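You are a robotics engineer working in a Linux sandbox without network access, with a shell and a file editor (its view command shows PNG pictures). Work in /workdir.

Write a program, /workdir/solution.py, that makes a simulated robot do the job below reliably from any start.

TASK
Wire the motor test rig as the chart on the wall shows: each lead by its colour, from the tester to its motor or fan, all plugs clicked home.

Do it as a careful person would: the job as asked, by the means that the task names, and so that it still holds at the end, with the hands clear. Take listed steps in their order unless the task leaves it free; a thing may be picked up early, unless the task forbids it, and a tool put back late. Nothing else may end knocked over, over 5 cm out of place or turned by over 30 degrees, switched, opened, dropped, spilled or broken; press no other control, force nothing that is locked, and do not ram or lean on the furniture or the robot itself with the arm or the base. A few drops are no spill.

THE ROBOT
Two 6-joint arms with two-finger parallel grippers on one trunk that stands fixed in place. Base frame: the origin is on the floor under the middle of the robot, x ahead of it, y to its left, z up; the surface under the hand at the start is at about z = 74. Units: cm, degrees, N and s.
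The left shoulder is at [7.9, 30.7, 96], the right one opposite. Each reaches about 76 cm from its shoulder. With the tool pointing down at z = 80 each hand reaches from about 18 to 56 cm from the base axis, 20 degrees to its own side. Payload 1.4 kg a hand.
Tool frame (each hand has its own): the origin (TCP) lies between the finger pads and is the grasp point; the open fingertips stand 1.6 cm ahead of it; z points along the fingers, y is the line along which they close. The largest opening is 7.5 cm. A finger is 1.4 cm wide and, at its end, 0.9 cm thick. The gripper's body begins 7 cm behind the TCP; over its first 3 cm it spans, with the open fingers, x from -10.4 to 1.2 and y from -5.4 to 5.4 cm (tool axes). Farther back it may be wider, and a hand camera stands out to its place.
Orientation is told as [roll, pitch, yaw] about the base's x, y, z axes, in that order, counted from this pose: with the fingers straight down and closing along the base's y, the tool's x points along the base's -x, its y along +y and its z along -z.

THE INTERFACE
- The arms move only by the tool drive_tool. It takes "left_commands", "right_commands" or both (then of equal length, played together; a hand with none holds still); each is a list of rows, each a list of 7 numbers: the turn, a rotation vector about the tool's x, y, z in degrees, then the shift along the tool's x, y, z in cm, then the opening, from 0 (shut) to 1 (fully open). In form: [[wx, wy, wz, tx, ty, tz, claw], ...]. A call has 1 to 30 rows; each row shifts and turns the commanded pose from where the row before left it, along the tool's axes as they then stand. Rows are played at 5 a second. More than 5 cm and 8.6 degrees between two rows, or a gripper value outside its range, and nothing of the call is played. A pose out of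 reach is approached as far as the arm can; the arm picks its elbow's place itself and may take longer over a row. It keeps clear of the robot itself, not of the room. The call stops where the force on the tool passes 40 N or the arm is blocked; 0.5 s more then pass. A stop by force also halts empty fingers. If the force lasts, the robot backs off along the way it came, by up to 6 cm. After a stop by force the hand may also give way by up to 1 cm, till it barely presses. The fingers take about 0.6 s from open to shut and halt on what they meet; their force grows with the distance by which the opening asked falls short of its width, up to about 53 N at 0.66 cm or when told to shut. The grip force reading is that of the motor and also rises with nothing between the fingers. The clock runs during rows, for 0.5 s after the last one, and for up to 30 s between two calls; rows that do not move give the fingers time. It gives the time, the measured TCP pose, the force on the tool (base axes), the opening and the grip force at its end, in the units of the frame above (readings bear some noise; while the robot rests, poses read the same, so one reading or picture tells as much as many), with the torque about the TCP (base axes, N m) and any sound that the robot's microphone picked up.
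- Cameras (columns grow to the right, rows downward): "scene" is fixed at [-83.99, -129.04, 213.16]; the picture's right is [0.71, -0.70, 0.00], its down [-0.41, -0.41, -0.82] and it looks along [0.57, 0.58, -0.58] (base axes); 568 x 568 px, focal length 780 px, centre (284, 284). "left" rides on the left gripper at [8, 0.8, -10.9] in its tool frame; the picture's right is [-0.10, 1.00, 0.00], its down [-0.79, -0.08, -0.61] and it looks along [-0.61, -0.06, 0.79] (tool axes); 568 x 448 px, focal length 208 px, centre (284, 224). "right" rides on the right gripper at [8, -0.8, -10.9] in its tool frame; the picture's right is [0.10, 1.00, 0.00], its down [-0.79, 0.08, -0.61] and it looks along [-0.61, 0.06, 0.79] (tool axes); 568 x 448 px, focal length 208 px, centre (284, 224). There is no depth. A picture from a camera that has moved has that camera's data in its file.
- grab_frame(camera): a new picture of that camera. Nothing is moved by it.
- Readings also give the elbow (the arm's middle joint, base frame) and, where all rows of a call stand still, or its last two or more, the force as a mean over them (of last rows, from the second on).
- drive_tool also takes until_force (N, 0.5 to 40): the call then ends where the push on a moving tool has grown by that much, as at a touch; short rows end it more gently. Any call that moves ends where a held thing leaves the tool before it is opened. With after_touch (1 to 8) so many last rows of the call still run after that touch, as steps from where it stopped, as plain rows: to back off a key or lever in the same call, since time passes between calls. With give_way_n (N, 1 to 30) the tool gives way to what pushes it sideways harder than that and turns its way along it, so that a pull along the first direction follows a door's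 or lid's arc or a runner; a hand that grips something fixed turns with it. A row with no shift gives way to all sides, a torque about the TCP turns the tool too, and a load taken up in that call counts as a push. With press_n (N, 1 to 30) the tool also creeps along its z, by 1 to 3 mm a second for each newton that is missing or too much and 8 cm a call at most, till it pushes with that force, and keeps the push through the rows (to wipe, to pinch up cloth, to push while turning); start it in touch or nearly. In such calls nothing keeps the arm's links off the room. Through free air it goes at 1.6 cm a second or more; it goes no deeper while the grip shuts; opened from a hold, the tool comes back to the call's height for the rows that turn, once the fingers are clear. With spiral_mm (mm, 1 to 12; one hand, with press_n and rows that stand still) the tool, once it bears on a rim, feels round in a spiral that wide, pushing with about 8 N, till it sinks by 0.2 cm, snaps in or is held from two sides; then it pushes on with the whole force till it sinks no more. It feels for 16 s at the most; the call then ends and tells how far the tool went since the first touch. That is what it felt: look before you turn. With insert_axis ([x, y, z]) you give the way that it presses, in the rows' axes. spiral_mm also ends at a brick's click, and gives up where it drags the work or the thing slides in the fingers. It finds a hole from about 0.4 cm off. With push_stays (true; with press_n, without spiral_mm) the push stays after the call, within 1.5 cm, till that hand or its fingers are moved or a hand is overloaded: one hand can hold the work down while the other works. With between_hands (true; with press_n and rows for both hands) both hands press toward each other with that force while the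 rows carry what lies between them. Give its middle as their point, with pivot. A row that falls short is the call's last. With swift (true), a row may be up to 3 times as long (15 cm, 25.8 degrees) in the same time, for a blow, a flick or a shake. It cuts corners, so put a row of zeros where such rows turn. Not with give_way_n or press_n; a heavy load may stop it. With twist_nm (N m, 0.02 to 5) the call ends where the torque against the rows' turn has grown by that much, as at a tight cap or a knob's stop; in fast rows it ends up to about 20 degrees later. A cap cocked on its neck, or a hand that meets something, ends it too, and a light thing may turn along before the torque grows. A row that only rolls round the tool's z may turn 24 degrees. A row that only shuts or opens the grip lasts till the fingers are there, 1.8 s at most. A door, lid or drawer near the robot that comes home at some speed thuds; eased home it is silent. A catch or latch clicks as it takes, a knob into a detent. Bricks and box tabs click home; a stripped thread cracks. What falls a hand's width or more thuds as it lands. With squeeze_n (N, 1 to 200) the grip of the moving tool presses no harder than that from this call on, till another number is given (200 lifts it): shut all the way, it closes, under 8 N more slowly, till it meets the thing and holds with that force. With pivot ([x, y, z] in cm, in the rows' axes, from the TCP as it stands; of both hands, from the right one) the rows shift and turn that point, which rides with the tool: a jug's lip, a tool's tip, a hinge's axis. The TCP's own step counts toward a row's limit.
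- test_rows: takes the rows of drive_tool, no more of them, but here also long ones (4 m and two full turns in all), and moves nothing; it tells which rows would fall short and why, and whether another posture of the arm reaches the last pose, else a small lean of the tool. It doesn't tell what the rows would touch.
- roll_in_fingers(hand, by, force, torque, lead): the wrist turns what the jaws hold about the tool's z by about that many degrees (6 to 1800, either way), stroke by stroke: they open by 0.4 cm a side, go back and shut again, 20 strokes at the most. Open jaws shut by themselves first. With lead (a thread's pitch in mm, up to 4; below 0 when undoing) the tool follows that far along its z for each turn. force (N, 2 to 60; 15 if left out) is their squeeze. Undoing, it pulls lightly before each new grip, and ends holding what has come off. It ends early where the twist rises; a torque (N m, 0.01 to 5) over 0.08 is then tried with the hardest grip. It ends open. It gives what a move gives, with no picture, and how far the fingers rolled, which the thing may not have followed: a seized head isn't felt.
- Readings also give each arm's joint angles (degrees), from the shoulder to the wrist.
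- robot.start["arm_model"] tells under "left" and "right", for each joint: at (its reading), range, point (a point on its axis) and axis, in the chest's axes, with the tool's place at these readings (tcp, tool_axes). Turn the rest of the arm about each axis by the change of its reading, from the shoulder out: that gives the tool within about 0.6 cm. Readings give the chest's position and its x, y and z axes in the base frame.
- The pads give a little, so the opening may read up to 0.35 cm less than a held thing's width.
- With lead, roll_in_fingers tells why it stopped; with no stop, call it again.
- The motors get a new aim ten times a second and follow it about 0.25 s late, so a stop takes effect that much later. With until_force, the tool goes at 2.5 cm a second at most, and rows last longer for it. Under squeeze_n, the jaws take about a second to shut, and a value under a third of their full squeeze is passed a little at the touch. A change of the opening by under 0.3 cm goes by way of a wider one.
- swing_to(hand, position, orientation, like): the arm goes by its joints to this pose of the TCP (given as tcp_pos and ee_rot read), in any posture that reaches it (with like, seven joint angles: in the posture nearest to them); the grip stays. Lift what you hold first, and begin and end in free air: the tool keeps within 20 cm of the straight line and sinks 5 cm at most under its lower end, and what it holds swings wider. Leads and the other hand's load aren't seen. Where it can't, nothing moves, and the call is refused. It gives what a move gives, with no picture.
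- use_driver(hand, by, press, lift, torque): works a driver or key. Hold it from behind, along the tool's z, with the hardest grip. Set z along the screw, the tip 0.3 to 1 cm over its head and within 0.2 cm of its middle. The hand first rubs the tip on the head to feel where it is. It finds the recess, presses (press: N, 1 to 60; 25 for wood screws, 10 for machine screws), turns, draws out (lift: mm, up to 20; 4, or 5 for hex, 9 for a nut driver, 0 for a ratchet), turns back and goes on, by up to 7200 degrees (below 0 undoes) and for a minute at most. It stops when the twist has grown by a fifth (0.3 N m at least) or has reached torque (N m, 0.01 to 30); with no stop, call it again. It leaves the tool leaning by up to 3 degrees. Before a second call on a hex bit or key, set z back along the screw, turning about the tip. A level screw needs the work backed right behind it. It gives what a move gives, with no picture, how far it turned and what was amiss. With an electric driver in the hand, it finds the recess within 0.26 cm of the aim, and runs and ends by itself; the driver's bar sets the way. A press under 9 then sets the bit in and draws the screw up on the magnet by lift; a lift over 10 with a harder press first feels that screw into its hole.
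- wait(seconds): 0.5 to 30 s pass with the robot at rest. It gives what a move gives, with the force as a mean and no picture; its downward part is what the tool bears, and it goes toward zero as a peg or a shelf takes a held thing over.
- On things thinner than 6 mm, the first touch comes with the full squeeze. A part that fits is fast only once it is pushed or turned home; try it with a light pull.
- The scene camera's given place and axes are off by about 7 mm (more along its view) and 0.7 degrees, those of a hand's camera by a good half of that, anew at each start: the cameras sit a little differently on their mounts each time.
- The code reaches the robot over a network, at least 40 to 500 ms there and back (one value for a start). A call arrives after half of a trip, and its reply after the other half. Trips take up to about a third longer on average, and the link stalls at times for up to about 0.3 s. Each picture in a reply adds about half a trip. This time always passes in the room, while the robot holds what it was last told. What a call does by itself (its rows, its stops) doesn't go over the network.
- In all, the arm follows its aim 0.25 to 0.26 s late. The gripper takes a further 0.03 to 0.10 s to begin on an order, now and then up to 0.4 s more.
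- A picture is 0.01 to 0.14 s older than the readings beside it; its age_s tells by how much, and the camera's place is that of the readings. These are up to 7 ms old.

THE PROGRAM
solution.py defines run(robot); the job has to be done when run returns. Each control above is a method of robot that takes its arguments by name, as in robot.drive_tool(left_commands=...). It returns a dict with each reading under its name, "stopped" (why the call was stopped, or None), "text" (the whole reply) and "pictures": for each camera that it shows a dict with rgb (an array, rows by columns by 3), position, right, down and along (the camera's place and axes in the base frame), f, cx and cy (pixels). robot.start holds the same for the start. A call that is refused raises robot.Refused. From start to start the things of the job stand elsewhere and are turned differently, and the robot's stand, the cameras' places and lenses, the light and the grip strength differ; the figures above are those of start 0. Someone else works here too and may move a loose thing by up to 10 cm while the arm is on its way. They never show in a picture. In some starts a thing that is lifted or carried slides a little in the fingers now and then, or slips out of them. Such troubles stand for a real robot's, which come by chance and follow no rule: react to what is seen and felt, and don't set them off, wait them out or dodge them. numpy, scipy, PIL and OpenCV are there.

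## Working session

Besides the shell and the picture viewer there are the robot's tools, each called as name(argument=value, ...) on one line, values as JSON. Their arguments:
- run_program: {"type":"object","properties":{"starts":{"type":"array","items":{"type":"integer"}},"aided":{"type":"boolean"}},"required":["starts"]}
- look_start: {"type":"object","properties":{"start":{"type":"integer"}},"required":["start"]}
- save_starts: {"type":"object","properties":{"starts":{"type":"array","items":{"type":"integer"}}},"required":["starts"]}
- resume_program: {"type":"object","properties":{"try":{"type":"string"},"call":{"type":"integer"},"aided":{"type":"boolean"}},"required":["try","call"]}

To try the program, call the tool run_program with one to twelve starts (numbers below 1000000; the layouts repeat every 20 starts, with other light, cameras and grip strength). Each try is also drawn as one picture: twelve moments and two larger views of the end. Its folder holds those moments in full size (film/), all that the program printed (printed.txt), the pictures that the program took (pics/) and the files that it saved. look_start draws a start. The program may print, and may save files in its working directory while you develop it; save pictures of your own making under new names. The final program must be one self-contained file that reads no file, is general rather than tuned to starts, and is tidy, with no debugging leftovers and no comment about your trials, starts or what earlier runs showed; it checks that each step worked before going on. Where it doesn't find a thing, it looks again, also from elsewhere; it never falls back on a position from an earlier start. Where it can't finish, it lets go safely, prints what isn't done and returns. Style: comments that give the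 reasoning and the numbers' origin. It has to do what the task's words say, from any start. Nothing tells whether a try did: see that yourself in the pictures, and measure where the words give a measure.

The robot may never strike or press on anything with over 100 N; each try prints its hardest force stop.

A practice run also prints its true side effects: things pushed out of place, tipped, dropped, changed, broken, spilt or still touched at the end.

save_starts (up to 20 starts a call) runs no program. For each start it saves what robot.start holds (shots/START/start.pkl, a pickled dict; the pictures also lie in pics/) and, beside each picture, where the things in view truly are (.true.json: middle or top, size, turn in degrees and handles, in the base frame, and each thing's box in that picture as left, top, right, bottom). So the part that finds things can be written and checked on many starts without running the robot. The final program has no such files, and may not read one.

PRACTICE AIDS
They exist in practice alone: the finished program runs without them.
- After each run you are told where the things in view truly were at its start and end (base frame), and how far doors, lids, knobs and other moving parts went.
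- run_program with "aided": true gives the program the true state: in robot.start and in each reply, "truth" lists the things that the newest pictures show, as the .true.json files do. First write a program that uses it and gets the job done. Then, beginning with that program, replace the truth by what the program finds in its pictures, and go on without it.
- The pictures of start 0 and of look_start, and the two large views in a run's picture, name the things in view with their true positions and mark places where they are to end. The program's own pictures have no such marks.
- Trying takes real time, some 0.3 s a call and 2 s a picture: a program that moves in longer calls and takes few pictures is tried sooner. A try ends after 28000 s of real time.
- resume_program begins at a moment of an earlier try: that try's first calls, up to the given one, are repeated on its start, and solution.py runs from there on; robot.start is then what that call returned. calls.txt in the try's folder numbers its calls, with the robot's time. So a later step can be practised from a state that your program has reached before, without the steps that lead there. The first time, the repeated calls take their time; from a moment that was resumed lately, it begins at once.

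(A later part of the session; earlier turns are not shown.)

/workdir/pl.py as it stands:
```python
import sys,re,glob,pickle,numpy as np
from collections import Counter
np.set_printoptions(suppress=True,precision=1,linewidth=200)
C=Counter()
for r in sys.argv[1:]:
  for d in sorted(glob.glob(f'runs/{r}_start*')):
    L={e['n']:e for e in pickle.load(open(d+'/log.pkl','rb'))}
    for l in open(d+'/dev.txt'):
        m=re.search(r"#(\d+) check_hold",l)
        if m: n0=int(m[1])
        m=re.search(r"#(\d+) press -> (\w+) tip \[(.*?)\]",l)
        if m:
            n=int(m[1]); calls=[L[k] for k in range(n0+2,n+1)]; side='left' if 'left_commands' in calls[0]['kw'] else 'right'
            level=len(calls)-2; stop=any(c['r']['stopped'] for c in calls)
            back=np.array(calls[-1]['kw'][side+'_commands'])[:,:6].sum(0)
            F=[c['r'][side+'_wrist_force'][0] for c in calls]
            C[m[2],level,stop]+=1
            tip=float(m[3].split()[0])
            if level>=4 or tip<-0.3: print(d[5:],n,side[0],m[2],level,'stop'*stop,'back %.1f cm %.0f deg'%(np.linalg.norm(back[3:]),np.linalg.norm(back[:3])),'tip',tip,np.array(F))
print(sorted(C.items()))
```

```bash
cd /workdir; ls; wc -l src/*.py; cat mk.sh; cat src/b_arm.py
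```

```text
ba0.py
ba1.py
ba2.py
ba3.py
c1.py
c10.py
c11.py
c12.py
c2.py
c3.py
c4.py
c4b.py
c5.py
c6.py
c7.py
c8.py
c9.py
cal1.pkl
cases.pkl
cx.py
det.py
ds.py
dv.py
e1.py
e2.py
e3.py
e4.py
edg.py
exp1.py
exp2.py
exp3.py
exp4.py
exp5.py
exp6.py
exp7.py
f.sh
h1.py
hs.py
ih.py
inhand.pkl
ins.py
k1.py
k2.py
k3.py
ld.py
lf.sh
lib0.py
m1.py
m2.py
m3.py
mk.sh
mont.py
montage.py
mp.py
p1.py
p2.py
picks.pkl
pics
pk.py
pk2.py
pl.py
plugs4.pkl
pr.py
prof.out
prof.py
ps.py
px.py
r1.py
reg4.pkl
rigm.py
rp.py
runs
shots
solution.py
src
src_v1
src_v2
src_v3
src_v4
src_v5
src_v6
start0
sub.py
sv.py
t1.py
t2.py
t3.py
t4.py
top.py
top2.py
true4.pkl
view
w1.py
z1.py
   770 src/a_vision.py
   322 src/b_arm.py
   792 src/c_job.py
   110 src/dev.py
  1994 total
#!/bin/bash
cd /workdir
if [ "$1" = final ]; then cat src/a_vision.py src/b_arm.py src/c_job.py > solution.py; else cat src/a_vision.py src/b_arm.py src/c_job.py src/dev.py $1 > solution.py; fi
python3 -m pyflakes solution.py 2>/dev/null; python3 -c "import solution"


# --------------------------------------------------------------------------
# The arms
# --------------------------------------------------------------------------


class Chain:
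    """An arm's six joints, from robot.start["arm_model"]."""

    def __init__(self, model, chest):
        self.used = [k for k, axis in enumerate(model["axis"]) if any(axis)]
        self.at, self.limits, axes, self.points = (np.array(model[key], float)[self.used]
                                                   for key in ("at", "range", "axis", "point"))
        self.axes = axes / np.linalg.norm(axes, axis=1, keepdims=True)
        self.chest = chest
        self.tool = pose(model["tcp"])
        self.tool[:3, :3] = Rotation.from_matrix(np.array(model["tool_axes"]).T).as_matrix()

    def forward(self, angles):
        """The tool's pose, and how it shifts and turns for a degree of each joint."""
        T, axes, points = self.chest, [], []
        for axis, point, turn in zip(self.axes, self.points, angles - self.at):
            axes.append(T[:3, :3] @ axis)
            points.append(apply(T, point))
            step = from_step(np.r_[0, 0, 0, axis * turn])
            step[:3, 3] = point - step[:3, :3] @ point
            T = T @ step
        T = T @ self.tool
        return T, np.hstack([np.radians(np.cross(axes, T[:3, 3] - np.array(points))), axes]).T

    def inverse(self, T, angles=None):
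        """The joint angles that come closest to T, and the miss that is left. The search starts
        at `angles`, or in the usual posture: turned toward T, elbow up, wrist straight."""
        if angles is None:
            dx, dy, _ = T[:3, 3] - apply(self.chest, self.points[0])
            toward = np.degrees(np.arctan2(dy, dx))
            angles = np.array([toward, 30, 110, 20, 90, wrap(toward - heading(T @ pose(yaw=90)) + 90)])
        for _ in range(30):
            now, J = self.forward(angles)
            miss = np.r_[T[:3, 3] - now[:3, 3], to_step(T @ inv(now))[3:]]
            if np.abs(miss).max() < 1e-5:
                break
            step = np.linalg.solve(J.T @ J + 1e-4 * np.eye(6), J.T @ miss)
            angles = angles + step * min(1, 15 / np.abs(step).max())
        return angles, np.linalg.norm(miss)


class Estimate:
    """A Kalman filter for what stands between the readings and the rig: the rig's place
    (x, y, z, yaw in the base frame) and, for each arm, the six joints' zero errors and a
    remainder at the tool (sag, play) that holds only near where it was seen."""

    RIG, RIG_SPREAD = (50.0, 0.0, 78.0, 0.0), (6.0, 6.0, 0.3, 8.0)  # just ahead, on the bench
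    JOINT_SPREAD = (1.0, 1.5, 1.5, 3.0, 2.0, 3.0)  # adds up to the "2 to 6 degrees" at the tool
    LOCAL_SPREAD = np.array([0.15] * 3 + [0.35] * 3)
    LOCAL_RANGE = 25.0  # cm (or twice as many degrees) of travel in which the remainder changes

    def __init__(self):
        self.x = np.r_[self.RIG, np.zeros(24)]
        self.P = np.diag(np.r_[self.RIG_SPREAD, np.tile(np.r_[self.JOINT_SPREAD, self.LOCAL_SPREAD], 2)] ** 2)
        # Normal equations for the base frame's x along the rig's front: its offset and slope.
        self.front = np.array([[1e-3, 0, 1e-3 * self.RIG[0]], [0, 400, 0]])

    @staticmethod
    def joints(arm):
        return slice(4 + 12 * arm.index, 10 + 12 * arm.index)

    @staticmethod
    def local(arm):
        return slice(10 + 12 * arm.index, 16 + 12 * arm.index)

    @property
    def rig(self):
        return pose(self.x[:3], yaw=self.x[3])

    def tool(self, arm, angles, x=None):
        """The true tool pose in the rig frame when the joints read `angles`."""
        x = self.x if x is None else x
        return (inv(pose(x[:3], yaw=x[3])) @ arm.chain.forward(angles + x[self.joints(arm)])[0]
                @ from_step(x[self.local(arm)]))

    def angles(self, arm, tool):
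        """The joint readings at which the tool truly has this pose, and the miss."""
        angles, miss = arm.chain.inverse(self.rig @ tool @ inv(from_step(self.x[self.local(arm)])))
        return angles - self.x[self.joints(arm)], miss

    def ahead(self, points):
        """The base frame's x of these points. The filter can trade the rig's place against the
        joints' errors by 2 cm; the TCP's reading is good to millimetres, so this goes by that."""
        offset, slope = np.linalg.solve(self.front[:, :2], self.front[:, 2])
        return points[..., 0] + offset + slope * points[..., 1]

    def forget(self, arm, travel):
        keep, part = np.exp(-travel / self.LOCAL_RANGE), self.local(arm)
        self.x[part] *= keep
        self.P[part] *= keep
        self.P[:, part] *= keep
        self.P[part, part] += np.diag(self.LOCAL_SPREAD ** 2) * (1 - keep ** 2)

    def learn(self, arm, angles, view, filled, starts):
        """Locates the view and takes that in. Tells whether it worked."""
        expected = view.cam
        _, J = jacobian(lambda x: to_step(inv(expected) @ self.tool(arm, angles, x) @ arm.mount), self.x)
        spread = J @ self.P @ J.T
        doubt = np.sqrt(np.trace(spread[:3, :3])) + 0.4 * np.sqrt(np.trace(spread[3:, 3:]))  # cm at the rig
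        best = None
        for start in starts:
            view.cam = expected
            result = locate(view, spread, float(np.clip(2 * doubt, 1.0, 7.0)), filled, J[:, :4] @ start)
            if result and (best is None or result[2] > best[2]):
                best = result
                if best[2] >= 10:
                    break
        view.located = best is not None and best[2] >= (6 if doubt > 2 else 3)
        view.cam = expected
        if view.located:
            step, left, _ = best
            view.cam = expected @ from_step(step)
            gain = self.P @ J.T @ np.linalg.inv(spread)
            change = gain @ step
            for _ in range(3):  # the first corrections are too large for one linear step
                change += gain @ (step - to_step(inv(expected) @ self.tool(arm, angles, self.x + change) @ arm.mount))
            self.x = self.x + change
            self.P = self.P - gain @ (spread - left) @ gain.T
            x, y, _ = self.tool(arm, angles)[:3, 3]
            self.front += np.outer((1, y), (1, y, arm.read[0, 3] - x))
        return view.located


class Setback(Exception):
    """A step didn't work; the job goes on from a new look."""


class Arm:
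    """One arm with its camera. Poses are true poses in the rig frame unless named "read"."""

    YIELD = np.array([0.72] * 3 + [5.7] * 3)  # degrees per N m: the wrist's motors are much the softer

    def __init__(self, robot, side, estimate):
        self.robot, self.side, self.estimate = robot, side, estimate
        self.index, self.outward = (0, 1) if side == "left" else (1, -1)
        start = robot.start
        chest = pose(start["chest position"])
        chest[:3, :3] = Rotation.from_matrix(np.array(start["chest axes"]).T).as_matrix()
        self.chain = Chain(start["arm_model"][side], chest)
        self.heard = Counter()
        self.take(start)
        self.command = self.seen_from = self.read
        self.claw = 1.0
        self.given_mount = self.mount = inv(self.read) @ self.camera_of(start["pictures"][side])
        self.calibrated = self.adrift = False
        self.correction = np.eye(4)  # by which the last look moved the tool's estimate

    @staticmethod
    def camera_of(picture):
        T = pose(picture["position"])
        T[:3, :3] = Rotation.from_matrix(np.array([picture[key] for key in ("right", "down", "along")]).T).as_matrix()
        return T

    def listen(self, reply):
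        """Counts a latch taking ("snap") and one being pulled open ("pop")."""
        self.heard.update(word for word in ("snap", "pop") if word in str(reply.get("heard")))
        return reply

    def take(self, reply):
        self.listen(reply)
        self.width = reply[self.side + "_width"]
        self.bearing = reply[self.side + "_wrist_force"][2]  # N upward; friction alone gives up to 5
        self.posture = reply[self.side + "_joint angles"]
        self.angles = np.array(self.posture, float)[self.chain.used]
        self.set_read(pose(reply[self.side + "_tcp_pos"], *reply[self.side + "_ee_rot"]) @ DOWN)

    def set_read(self, read):
        self.read = read
        self.angles, _ = self.chain.inverse(read, self.angles)  # finer than the joints' own readings

    @property
    def tool(self):
        return self.estimate.tool(self, self.angles)

    def read_for(self, tool):
        angles, miss = self.estimate.angles(self, tool)
        return self.chain.forward(angles)[0] if miss < 0.01 else self.estimate.rig @ tool

    def strain(self, *tools):
        """0 for poses well within reach, up to 1 near a joint's limit or with the arm
        stretched (where the hand can't be steered finely), and infinite beyond."""
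        worst = 0
        for tool in tools:
            angles, miss = self.estimate.angles(self, tool)
            room = np.minimum(angles - self.chain.limits[:, 0], self.chain.limits[:, 1] - angles)
            room[2] = min(room[2], angles[2] - 35)  # under 35 degrees the elbow is nearly straight
            if miss > 0.01 or room.min() < 3:
                return np.inf
            worst = max(worst, ramp(room.min(), 18, 3))
        return worst

    def aloft(self, held, place):
        """The tool's pose that holds a plug as high as `place`, with its lead hanging over that place,
        or None. The higher and farther off, the more the hand has to lean and to point away from
        the shoulder. The cable leaves the plug backward and comes down some 5.5 cm behind it."""
        dx, dy, _ = place - apply(inv(self.estimate.rig) @ self.chain.chest, self.chain.points[0])
        for share, lean in ((0.3, 55), (0.6, 60), (1, 70)):
            T = pose(pitch=-lean, yaw=share * np.degrees(np.arctan2(dy, dx))) @ DOWN @ held
            T[:3, 3] = place + 5.5 * T[:3, 0] * (1, 1, 0)
            if self.strain(T @ inv(held)) < 0.8:
                return T @ inv(held)
        return None

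    def rows(self, goals, step, turn):
        """Rows from the commanded pose along straight lines through these read poses."""
        rows, start = [], self.command
        for goal in goals:
            rotation, shift = to_step(inv(start) @ goal)[3:], goal[:3, 3] - start[:3, 3]
            count = int(max(1, np.ceil(np.linalg.norm(shift) / step), np.ceil(np.linalg.norm(rotation) / turn)))
            for _ in range(count):
                row = np.r_[shift / count @ start[:3, :3], rotation / count]
                rows.append([*row[3:].tolist(), *row[:3].tolist(), self.claw])
                start = start @ from_step(row)
        return rows

    def can_go(self, *goals):
        """Whether the arm gets through these poses without meeting the robot or a limit."""
        rows = self.rows([self.read_for(goal) for goal in goals], 30, 60)
        reply = self.listen(self.robot.test_rows(**{self.side + "_commands": rows}))
        return "fall short" not in reply["text"]

    def drive(self, rows, **options):
        """Plays rows and keeps track of the commanded pose. Tells whether all went through."""
        for first in range(0, len(rows), 30):
            part = rows[first:first + 30]
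            reply = self.robot.drive_tool(**{self.side + "_commands": part}, **options)
            self.take(reply)
            for row in part:
                self.command = self.command @ from_step(row[3:6] + row[:3])
            if reply["stopped"] or "out of reach" in reply["text"] or "measured one" in reply["text"]:
                self.command, self.adrift = self.read, True
                return False
        return True

    def go_read(self, *goals, step=3.0, turn=6.0, **options):
        return self.drive(self.rows(goals, step, turn), **options)

    def go(self, *goals, **options):
        return self.go_read(*map(self.read_for, goals), **options)

    def station(self, place):
        """Goes to a place (x, y, z, lean) in free air, given in the base frame for the left arm;
        the right one mirrors it. After a stop the commanded pose is only roughly known, and a
        move by the joints sets it anew."""
        x, y, z, lean = place
        goal = pose((x, y * self.outward, z), pitch=-lean) @ DOWN
        if self.go_read(goal, step=4.0, turn=8.0) and self.adrift:
            try:
                self.take(self.robot.swing_to(hand=self.side, position=goal[:3, 3].tolist(), orientation=[0, -lean, 0],
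                                              like=self.posture))
                self.adrift = False
            except self.robot.Refused:
                pass

    def nudge(self, goal, **options):
        """Moves the command by what the tool is short of the goal, which makes up for friction."""
        return self.go_read(self.command @ inv(self.read) @ self.read_for(goal), step=1.0, **options)

    def rest(self, seconds):
        self.take(self.robot.wait(seconds=seconds))

    def grip(self, opening):
        self.claw = opening / OPENING
        self.drive([[0, 0, 0, 0, 0, 0, self.claw]])

    def braced(self, tool, point, force):
        """The read pose to ask for so that the tool stays at `tool` while it pushes toward the
        sockets with `force` at `point`: each joint is asked beyond by as much as it will yield."""
        angles, _ = self.estimate.angles(self, tool)
        _, J = self.chain.forward(angles)
        turn = self.estimate.rig[:3, :3]
        push, lever = turn[:, 0] * force, turn @ (point - tool[:3, 3])
        torques = (np.degrees(J[:3].T @ push) + J[3:].T @ np.cross(lever, push)) / 100  # N m
        return self.chain.forward(angles + self.YIELD * torques)[0]

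    def press(self, way, home, point):
        """Slides through the poses `way`, then pushes toward `home` ever harder, till a latch is
        heard (it takes 6 to 14 N) or the hand tips, as it does on a flat face. Tells whether it was."""
        lag, before = self.command @ inv(self.read), self.heard["snap"]
        going = self.go_read(*(lag @ self.read_for(T) for T in way), step=0.15)
        for force in (3, 6, 10, 14, 18):
            if going and self.heard["snap"] == before and np.linalg.norm(to_step(inv(home) @ self.tool)[3:]) < 3:
                going = self.go_read(lag @ self.braced(home, point, force), step=0.3, turn=1.0)
        self.go_read(lag @ self.read_for(home), step=0.6, turn=2.0)
        return self.heard["snap"] > before

    def picture(self):
        return self.listen(self.robot.grab_frame(camera=self.side))["pictures"][self.side]

    def calibrate(self):
        """Finds the camera's true mount from the fully open fingers."""
        self.rest(0.5)
        picture = self.picture()
        self.given_mount = inv(self.read) @ self.camera_of(picture)
        mount = find_mount(View(picture, self.given_mount), -self.outward)
        self.calibrated = mount is not None
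        self.mount = mount if self.calibrated else self.given_mount

    def look(self, filled=(), held=None, starts=((0, 0, 0, 0),)):
        """A new view, located by the rig's labels where they show."""
        picture = self.picture()
        self.set_read(self.camera_of(picture) @ inv(self.given_mount))
        before, moved = self.tool, to_step(inv(self.seen_from) @ self.read)
        self.estimate.forget(self, 0.5 + np.linalg.norm(moved[:3]) + np.linalg.norm(moved[3:]) / 2)
        self.seen_from = self.read
        tool = self.tool
        view = View(picture, tool @ self.mount)
        for side in (1, -1):
            view.cover(apply(tool, (np.array(FINGER_HULL) + (0, self.width / 2, 0)) * (1, side, 1)))
        view.cover(apply(tool, PALM_HULL))
        if held is not None:
            view.cover(apply(tool @ held, PLUG_CORNERS))
        self.estimate.learn(self, self.angles, view, filled, starts)
        self.correction = self.tool @ inv(before)
        return view
```

```bash
cd /workdir; python3 pl.py 020 021 022 | tail -3
```

```text
022_start133 260 r False 5 stop back 0.4 cm 2 deg tip 0.72 [ -0.3  -6.1 -12.6 -12.6 -22.    0.2  -1.2]
022_start133 274 r False 5 stop back 0.6 cm 2 deg tip 0.74 [ -0.1  -6.9 -14.  -19.9 -26.   -0.5  -0.1]
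[(('False', 1, False), 1), (('False', 3, False), 4), (('False', 4, False), 1), (('False', 4, True), 5), (('False', 5, False), 9), (('False', 5, True), 23), (('True', 0, False), 3), (('True', 1, False), 124), (('True', 2, False), 152), (('True', 3, False), 72), (('True', 4, False), 10)]
```

```bash
cd /workdir; sed -n 1,400p src/c_job.py
```

```text
# --------------------------------------------------------------------------
# How the hand holds a plug
# --------------------------------------------------------------------------

# The corners (tool x, z) with which a finger touches things: its straight back edge, its tip,
# then the steps of its sloping edge. The first step stands 3.3 cm out.
FINGER_CORNERS = np.array([(0.55, 0, -3.0), (0.45, 0, 1.68), (-0.8, 0, 1.55), (-3.3, 0, 0.55), (-5.2, 0, -1.6),
                           (-7.1, 0, -3.7)])
FINGER_EDGE = np.vstack([np.linspace(a, b, 15) for a, b in zip(FINGER_CORNERS, FINGER_CORNERS[1:4])])
# So a plug only gets home if it is held at its rear by fingers that lean toward the socket.
# At 50 degrees that step is 2.55 cm ahead of the TCP and stays 0.4 cm behind the body's
# front; a few degrees more would bring the camera down onto the leads on the mat.
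PLUGGING_LEAN, PLUGGING_BACK = 50.0, 1.85
LEANS = (40, 20, 0, -10, -18)  # for taking a plug from above; leaning back, the hand gets closer to the rig
LOW, HIGH = 0.2, 0.5   # fingertips over the mat: on a clear mat, and clearing a cable
READY = 2.7            # opening round a plug; it fits between the tester's plugs, 3.7 cm apart
HOVER = 6.0            # over the grasp: the fingertips clear plugs that are in their sockets


def hold(lean, back, gap):
    """The tool's pose in the frame of a lying plug: leaning toward its nose, the TCP `back`
    behind its middle and the fingers' lowest point `gap` over its underside."""
    T = pose((-back, 0, 0), pitch=-lean) @ DOWN
    return shifted(T, (0, 0, gap - BODY[2] / 2 - apply(T, FINGER_CORNERS)[:, 2].min()))


def hand_points():
    """Points on the outside of the ready hand, with its camera, in the tool frame. The fifth joint's
    motor stands 9 cm out from the roll axis (x = -4.4), in a direction that changes with the roll."""
    fingers = [corner + (0, y, 0) for corner in FINGER_CORNERS for y in np.linspace(-1, 1, 3) * (2.5 - corner[2] / 4)]
    palm = itertools.product(np.linspace(-10.4, 1.2, 4), np.linspace(-5.4, 5.4, 4), (-7, -10))
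    camera = itertools.product((6.8, 9.2), (-2, 2), (-9.7, -12.1))
    wrist = [apply(pose((-4.4, 0, -13.6), yaw=roll), (-9, 0, 0)) for roll in range(-60, 61, 20)]
    return np.array([*fingers, *palm, *camera, *wrist])


HAND_POINTS = hand_points()


def meets_rig(tool, filled):
    """Whether the hand would touch the rig (its board reaches from y = -32.5 to 27, the
    motors' pulleys to z = 6.5, the fan to 8.8) or a plug in its socket; with 4 mm to spare."""
    x, y, z = apply(tool, HAND_POINTS).T
    top = np.where(abs(y - SOCKETS["load", "FAN"][0]) < 3.5, 8.8, np.where((x > 1) & (abs(y) > 10.5), 6.5, RIG_TOP))
    hit = (x > -0.4) & (y > -33) & (y < 27.5) & (z < top + 0.4)
    for socket in filled:
        hit |= (x > -BODY[0] - BOOT - 0.4) & (abs(y - SOCKETS[socket][0]) < 1.2) & (z < 1)
    return hit.any()


def grid(T, xs, ys, zs):
    return apply(T, np.stack(np.meshgrid(*(np.arange(low, high + 0.01, 0.2) for low, high in (xs, ys, zs))),
                             -1).reshape(-1, 3))


def at_socket(socket, gap, height=0.0):
    """A plug's pose with its tip `gap` before a socket."""
    return pose((-TIP - gap, SOCKETS[socket][0], height))


def lies_well(plug):
    """Whether a plug lies flat, or with its tail propped up a little, and not facing the robot."""
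    return abs(plug.T[2, 1]) < 0.4 and -CLEAR_DIP < dip(plug.T) < 28 and abs(heading(plug.T)) < 110


class Grasp(namedtuple("Grasp", "arm plug lean back turn")):
    """A way to take a lying plug; with `turn` = 180 the hand faces its tail."""

    @classmethod
    def for_plugging(cls, arm, plug):
        return cls(arm, plug, PLUGGING_LEAN, PLUGGING_BACK, 0)

    @classmethod
    def from_above(cls, arm, plug, lean, turn=0, ahead=0.0):
        pad = apply(hold(lean, 0, 0), (-0.15, 0, 1.15))[0]  # the middle of the part that grips
        return cls(arm, plug, lean, pad - ahead, turn)

    def tool(self, T, gap=HIGH):
        """For plugging, the hand follows a plug whose tail is propped up."""
        pitch = dip(T) if self.lean == PLUGGING_LEAN and dip(T) > CLEAR_DIP else 0
        return level(T) @ pose(pitch=pitch, yaw=self.turn) @ hold(self.lean, self.back, gap)

    def footprint(self, height, ys=(-2.2, -1.8, -1.4, -1.1, 1.1, 1.4, 1.8, 2.2)):
        """Where the fingers come within `height` of the mat as they go down and close."""
        points = apply(self.tool(self.plug.T, LOW), np.vstack([FINGER_EDGE + (0, y, 0) for y in ys]))
        return points[points[:, 2] < points[:, 2].min() - LOW + height]

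    def cable_beside(self, bench):
        return bench.taken(self.footprint(CABLE + 0.3)) > 0.03

    def hindrance(self, bench, raised):
        """A cost for what lies in the fingers' way: little for a cable on the mat, which they can
        clear; much for a plug, and for a cable that they would trap and carry off. The leads
        of the `raised` colours hang from sockets."""
        others = [colour for colour in COLOURS if colour != self.plug.colour]
        T, low = level(self.plug.T), self.footprint(BODY[2] + 0.1)
        beside = [apply(inv(plug.T), low) for plug in bench.plugs if plug is not self.plug]
        return (0.3 * self.cable_beside(bench)
                + 6 * any(((abs(p[:, 0] - 0.1) < 1.8) & (abs(p[:, 1]) < 0.85)).any() for p in beside)
                + 4 * ramp(bench.taken(grid(T, (-0.8, 0.8), (-0.4, 0.4), (0, 0)), others), 0.05, 0.2)
                + 3 * ramp(bench.hanging(grid(T, (-1.5, 2.0), (-1.8, 1.8), (0.7, 2.7)), set(raised) & set(others)),
                           0.01, 0.06))


# --------------------------------------------------------------------------
# The order of work
# --------------------------------------------------------------------------

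LENGTH = 38  # of a lead; left to itself it lies in a U with both plugs side by side
SPAN = 32    # with its plugs farther apart than this it is taut
SLACK = 25   # up to here the springy cable doesn't drag the one plug after the other
APART = 7    # between the plugs of a lead that is laid aside: room for a finger, and for scatter
ACROSS = 15  # so far beyond the robot's middle each arm can take a plug
MAT_Y = (-41, 37)

# A lead as the plan sees it: the y range of its loose plugs and of its sockets, whether one end
# is in already, whether it has to be laid better first, how often it was laid anew, and a cost
# for starting with it now.
Lead = namedtuple("Lead", "lying lane begun awkward laid delay")


def gap_between(a, b):
    return max(a[0] - b[1], b[0] - a[1])


def passes(start, end, y):
    return (y - start) * (y - end) < 0


def covered(lying, lane):
    """How surely (0 to 1) the loop of a lead plugged in at `lane` lies on or by these plugs."""
    return min(max((4 - gap_between(lying, lane)) / 2.5, 0), 1)


def outline(plugs):
    """The area that a loose lead's U takes up behind its plugs; its bend is often out of sight."""
    along = sum(plug.T[:2, 0] for plug in plugs)
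    along = along / (np.linalg.norm(along) + 1e-9)
    return cv2.convexHull(np.float32([plug.place[:2] - back * along + aside * along[::-1] * (1, -1)
                                      for plug in plugs for back in (0, LENGTH / 2) for aside in (-0.3, 0.3)]))


def first_move(leads, done, caught, under, middle):
    """(colour, None) to plug a lead in, or (colour, y) to lay it aside there.

    A plugged lead lies over whatever is loose in front of its sockets, and such a plug can
    hardly be got out without pulling on it. So this searches for the cheapest way in which each
    lead finds its lane clear; taking a plug once more counts about 1. `done`: the lanes of
    finished leads. (a, b) is in `caught` if a, drawn along the mat, may take b with it, and in
    `under` if a lies beneath b. `middle`: the y before the robot's middle."""
    lanes, room = [lead.lane for lead in leads.values()] + done, 5 + APART / 2
    edges = sorted({round(y) for lane in lanes for y in (lane[1] + room, lane[0] - room)})
    slots = [*edges, edges[-1] + APART - 1, edges[-1] + APART + 4]
    tick = itertools.count()
    queue, settled = [(0, 0, {colour: lead.lying for colour, lead in leads.items()}, None)], set()
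    while True:
        cost, _, lying, first = heapq.heappop(queue)
        if not lying:
            return first
        if tuple(lying.items()) in settled:
            continue
        settled.add(tuple(lying.items()))
        untouched = {colour for colour in lying if lying[colour] is leads[colour].lying}
        looped = done + [lead.lane for colour, lead in leads.items() if colour not in lying]
        for colour, here in lying.items():
            lead, rest = leads[colour], {other: there for other, there in lying.items() if other != colour}
            pairs = {(colour, other) for other in untouched if colour in untouched}
            # The first plug goes to the nearer socket; the other shouldn't be dragged, least onto a loop.
            stretch, nearer = min((max(abs(y - here[0]), abs(y - here[1])) * (not lead.begun), y) for y in lead.lane)
            dragged = [nearer + SLACK * np.sign(here[0] - nearer)] * 2
            way = (min(here[0], lead.lane[0]), max(here[1], lead.lane[1]))
            moves = [(None, rest, 7 * sum(covered(there, lead.lane) for there in rest.values())
                      + 5 * bool(pairs & caught) + 2 * (lead.awkward and colour in untouched)
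                      + 0.15 * sum(gap_between(way, there) < 0 for there in rest.values())
                      + 0.3 * max(0, stretch - SLACK)
                      + 3 * (stretch > SLACK + 2) * max((covered(dragged, lane) for lane in looped), default=0)
                      + sum(min(ends) < middle - ACROSS and max(ends) > middle + ACROSS for ends in zip(here, lead.lane)))]
            for y in () if lead.begun else [*slots, round(sum(here) / 2)]:
                slot = (y - APART / 2, y + APART / 2)
                # High up an arm gets only half as far across.
                within_reach = (here[1] > middle - ACROSS and y > middle - ACROSS / 2
                                or here[0] < middle + ACROSS and y < middle + ACROSS / 2)
                if within_reach and all(gap_between(slot, there) > 3.5 for there in rest.values()):
                    moves.append((y, {**lying, colour: slot},
                                  1.5 + lead.laid + abs(y - sum(here) / 2) / 100 + 1.2 * bool(pairs & under)
                                  + 0.15 * max(0, MAT_Y[0] - slot[0], slot[1] - MAT_Y[1])
                                  + 3 * max((covered(slot, lane) for lane in looped), default=0)))
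            for y, after, extra in moves:
                heapq.heappush(queue, (cost + extra + (0 if first else lead.delay), next(tick), after,
                                       first or (colour, y)))


# --------------------------------------------------------------------------
# The job
# --------------------------------------------------------------------------

# Poses in the base frame for the left arm; the right arm's are their mirror images.
PARKED = (27, 46, 100, 0)  # x, y, z and lean
FIRST_LOOKS = ((34, 2, 95, 35), (33, 10, 95, 35), (34, -5, 95, 35), (33, 18, 95, 35))
LOOKOUTS = ((32, 16, 91, 5), (35, 1, 90, 10), (32, 31, 91, 0), (40, 22, 90, 0), (40, 6, 90, 0), (28, 12, 94, -12),
            (28, 28, 94, -12))
# The robot's own frame reaches to x = 17 below z = 86.4, and the arm doesn't keep its camera off
# it by itself. The margins are for the joints' errors.
ROBOT_FRONT, ROBOT_TOP = 18.2, 87.5
# How a plug's tip is offered to a socket, try after try: so far aside, sliding down between these
# heights. The mouth leads it in from 2 mm off, and on the flat face it slides down by itself.
OFFERS = ((0, 0.25, 0.1), (0, 0.6, -0.45), (0.25, 0.45, -0.3), (-0.25, 0.45, -0.3))
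HANG = MAT_Z + LENGTH + 5  # held this high, a lead hangs clear of the others
LANDS_X = -5.0             # where its lower plug is set down: near the rig, with room to swing
PATIENCE = 14       # setbacks after which a lead is given up


class Job:
    def __init__(self, robot):
        self.estimate = Estimate()
        self.arms = [Arm(robot, side, self.estimate) for side in ("left", "right")]
        self.active = None
        self.chart = {}                                  # channel: colour
        self.filled = set()                              # sockets with their plug clicked home
        self.loose = {colour: [] for colour in COLOURS}  # plugs as last seen
        self.bench = None
        self.held = None                                 # (colour, pose in the tool frame)
        self.anchor = None                               # where the held lead's other end is
        self.setbacks = Counter()
        self.tipped = Counter()                          # tries to tip a plug off its side
        self.failed = []                                 # grasps that didn't work
        self.laid = []                                   # leads laid anew, each over those before
        self.shifted_from = []                           # places from which plugs were moved

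    def sockets(self, colour):
        return [socket for socket in SOCKETS if self.chart[socket[1]] == colour]

    def open_sockets(self, colour):
        return [socket for socket in self.sockets(colour) if socket not in self.filled]

    def other_end(self, plug):
        """Where the other end of this plug's lead is; the plug's own place if that isn't known."""
        ends = ([at_socket(socket, 0)[:3, 3] for socket in self.sockets(plug.colour) if socket in self.filled]
                + [other.place for other in self.loose[plug.colour] if other is not plug])
        return (ends or [plug.place])[0]

    # ---- moving about and looking

    def rise(self, arm):
        """Straight up, till the hand is over the rig and the leads."""
        if arm.tool[2, 3] < RIG_TOP:
            arm.go(self.off_frame(shifted(arm.tool, (-0.5, 0, RIG_TOP + 2 - arm.tool[2, 3]))))

    def use(self, arm):
        """Makes this the working arm; the other waits at its side."""
        if arm is self.active:
            return
        other = self.arms[1 - arm.index]
        self.rise(other)
        other.station(PARKED)
        self.active = arm
        for place in ((32, 14, 96, 10), (30, 28, 92, 0), (34, 4, 90, 0)):
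            if not arm.calibrated:
                arm.claw = 1.0
                arm.station(place)
                arm.calibrate()

    def begin(self):
        """Finds the rig and reads the chart."""
        guesses = [(dx, 0, 0, yaw) for yaw in (0, -8, 8) for dx in (0, -4, 4)]
        found = False
        for arm, place in itertools.product(self.arms[::-1], FIRST_LOOKS):
            self.use(arm)
            arm.station(place)
            view = arm.look(starts=guesses[:1] if found else guesses)
            found |= view.located
            self.chart = (read_chart(view) if view.located else None) or {}
            if self.chart:
                return
        raise Setback("the chart couldn't be read" if found else "the rig wasn't found")

    def survey(self, colours, most):
        """Looks from up to `most` places, till all loose plugs of these leads are seen from near."""
        expected = {colour: [plug.place for plug in self.loose[colour]] for colour in colours}
        lookouts, views = list(itertools.product(self.arms, LOOKOUTS)), []
        self.loose.update({colour: [] for colour in colours})

        def wanted(colour):
            good = [plug for plug in self.loose[colour]
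                    if plug.score > 0.2 and min(abs(view.eye[1] - plug.place[1]) for view in views) < 17]
            return len(good) < len(self.open_sockets(colour))

        def effort(lookout):
            arm, place = lookout
            y = apply(inv(self.estimate.rig), (place[0], place[1] * arm.outward, 0))[1]
            off = [abs(y - last[1]) for colour in filter(wanted, colours)
                   for last in [plug.place for plug in self.loose[colour]] or expected[colour]]
            again = sum(max(0, 14 - abs(view.eye[1] - y)) for view in views)
            return 2.5 * LOOKOUTS.index(place) + np.mean(off or [0]) + again + 6 * (arm is not self.active)

        while len(views) < most and any(map(wanted, colours)):
            arm, place = min(lookouts, key=effort)
            lookouts.remove((arm, place))
            self.use(arm)
            self.rise(arm)
            arm.claw = 1.0
            arm.station(place)
            views.append(arm.look(self.filled))
            for colour in filter(wanted, colours):
                # Two views place the same plug up to 2.5 cm apart; only one view can show two that touch.
                old, new = self.loose[colour], [plug for plug in self.find(views[-1], colour) if plug.score > 0.1]
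                self.loose[colour] = max((plugs[:len(self.open_sockets(colour))] for plugs in (distinct(old + new, 2.5), old, new)),
                                         key=lambda plugs: sum(map(score, plugs)))
        self.bench = Bench(views, sum(self.loose.values(), []), self.bench)

    def find(self, view, colour, near=None):
        """The loose plugs of a lead in a view; one that is in its socket isn't taken for them."""
        seated = [at_socket(socket, -NOSE[0]) for socket in self.filled]
        return [plug for plug in find_plugs(view, colour, len(self.open_sockets(colour)), near)
                if not any(PLUG_ROOM.hides(apply(inv(T), [plug.place]), apply(inv(T), view.eye))[0] for T in seated)]

    # ---- choosing

    def blocked(self, tool):
        """Whether the hand would touch the rig or the robot's own frame."""
        hand = apply(tool, HAND_POINTS)
        low = hand[hand[:, 2] + self.estimate.rig[2, 3] < ROBOT_TOP]
        return meets_rig(tool, self.filled) or (self.estimate.ahead(low) < ROBOT_FRONT).any()

    def off_frame(self, tool):
        """This pose, moved ahead so that the hand passes the robot's frame at any height, but not
        so far that a plug in it would touch the rig."""
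        overlap = ROBOT_FRONT - self.estimate.ahead(apply(tool, HAND_POINTS)).min()
        return shifted(tool, (max(0, min(overlap, -5.5 - tool[0, 3])), 0, 0))

    def pluggable(self, plug):
        return lies_well(plug) and not self.blocked(Grasp.for_plugging(None, plug).tool(plug.T))

    @property
    def middle(self):
        """The y at which the robot's middle meets the row of loose plugs."""
        return apply(inv(self.estimate.rig), (self.estimate.x[0] - 8, 0, 0))[1]

    def plan(self):
        """The next lead and where it is to go, or None if there is nothing left to try."""
        leads, done, outlines = {}, [], {}
        for colour in COLOURS:
            plugs, lane = self.loose[colour], sorted(SOCKETS[socket][0] for socket in self.sockets(colour))
            if not self.open_sockets(colour) or self.setbacks[colour] >= PATIENCE:
                done.append(lane)
                continue
            ys = [plug.place[1] for plug in plugs] or [T[1, 3] for T in self.bench.cable(colour)] or lane
            begun = len(self.open_sockets(colour)) == 1
            leads[colour] = Lead((min(ys), max(ys)), lane, begun,
                                 sum(map(lies_well, plugs)) < len(self.open_sockets(colour)),
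                                 self.laid.count(colour), 0.6 * max(0, self.setbacks[colour] - 2) + 4 * (not begun))
            if plugs and not begun:
                outlines[colour] = outline(plugs)
        # Leads that cross from the outset may be woven; one that was laid anew lies on top.
        layer = Counter({colour: k + 1 for k, colour in enumerate(self.laid)})
        caught = {(a, b) for a, b in itertools.permutations(outlines, 2)
                  if layer[a] <= layer[b] and cv2.intersectConvexConvex(outlines[a], outlines[b])[0] > 1}
        stacked = self.bench.stacked()
        under = {(a, b) for a, b in caught if layer[a] < layer[b] or (b, a) in stacked}
        return first_move(leads, done, caught, under, self.middle)

    def grasp_cost(self, grasp):
        tool = grasp.tool(grasp.plug.T)
        if self.blocked(tool):
            return np.inf
        tried = sum(1.2 + 1.2 * (abs(old.lean - grasp.lean) < 5)
                    for old in self.failed if np.linalg.norm(old.tool(old.plug.T)[:3, 3] - tool[:3, 3]) < 2)
        raised = {self.chart[socket[1]] for socket in self.filled if abs(SOCKETS[socket][0] - tool[1, 3]) < 9}
        return (self.effort(grasp.arm, tool, shifted(tool, (0, 0, HOVER))) + grasp.hindrance(self.bench, raised)
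                + tried + 0.2 * (grasp.arm is not self.active))

    def effort(self, arm, *tools):
        """The arm's strain, and more where it works across the robot's middle: stretched out, it is softer."""
        return arm.strain(*tools) + 0.7 * ramp(arm.outward * (self.middle - tools[0][1, 3]), ACROSS / 3, ACROSS)

    def ways_to_plug(self, colour):
        """(cost, grasp, action, goal) for each plug that one arm could take straight to a socket."""
        plugs, sockets = self.loose[colour], self.open_sockets(colour)
        for arm, plug, socket in itertools.product(self.arms, filter(self.pluggable, plugs), sockets):
            grasp, goal = Grasp.for_plugging(arm, plug), at_socket(socket, -NOSE[0] - 1)
            cost = self.grasp_cost(grasp) + self.effort(arm, grasp.tool(goal))
            if len(plugs) == 2:
                # The other plug lies still unless it is dragged or this one passes over it, which
                # twists the lead. The loop lies flat if the left plug goes to the left socket.
                y, partner = plug.place[1], self.other_end(plug)
                its_goal = sum(SOCKETS[other][0] for other in sockets) - goal[1, 3]
                cost += (0.1 * max(0, np.linalg.norm(partner - goal[:3, 3]) - SLACK)
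                         + 5 * passes(y, goal[1, 3], partner[1])
                         + 0.4 * ((partner[1] - y) * (its_goal - goal[1, 3]) < 0)
                         + 0.6 * (min(partner[1], its_goal) < self.middle - ACROSS
                                  and max(partner[1], its_goal) > self.middle + ACROSS))
            yield cost, grasp, self.plug_in, socket

    def ways_to_hoist(self, colour, aim):
        """The same for lifting a whole lead by one plug and laying it down round y = `aim`."""
        for arm, plug, lean in itertools.product(self.arms, self.loose[colour], LEANS):
            grasp = Grasp.from_above(arm, plug, lean)
            cost = self.grasp_cost(grasp)
```

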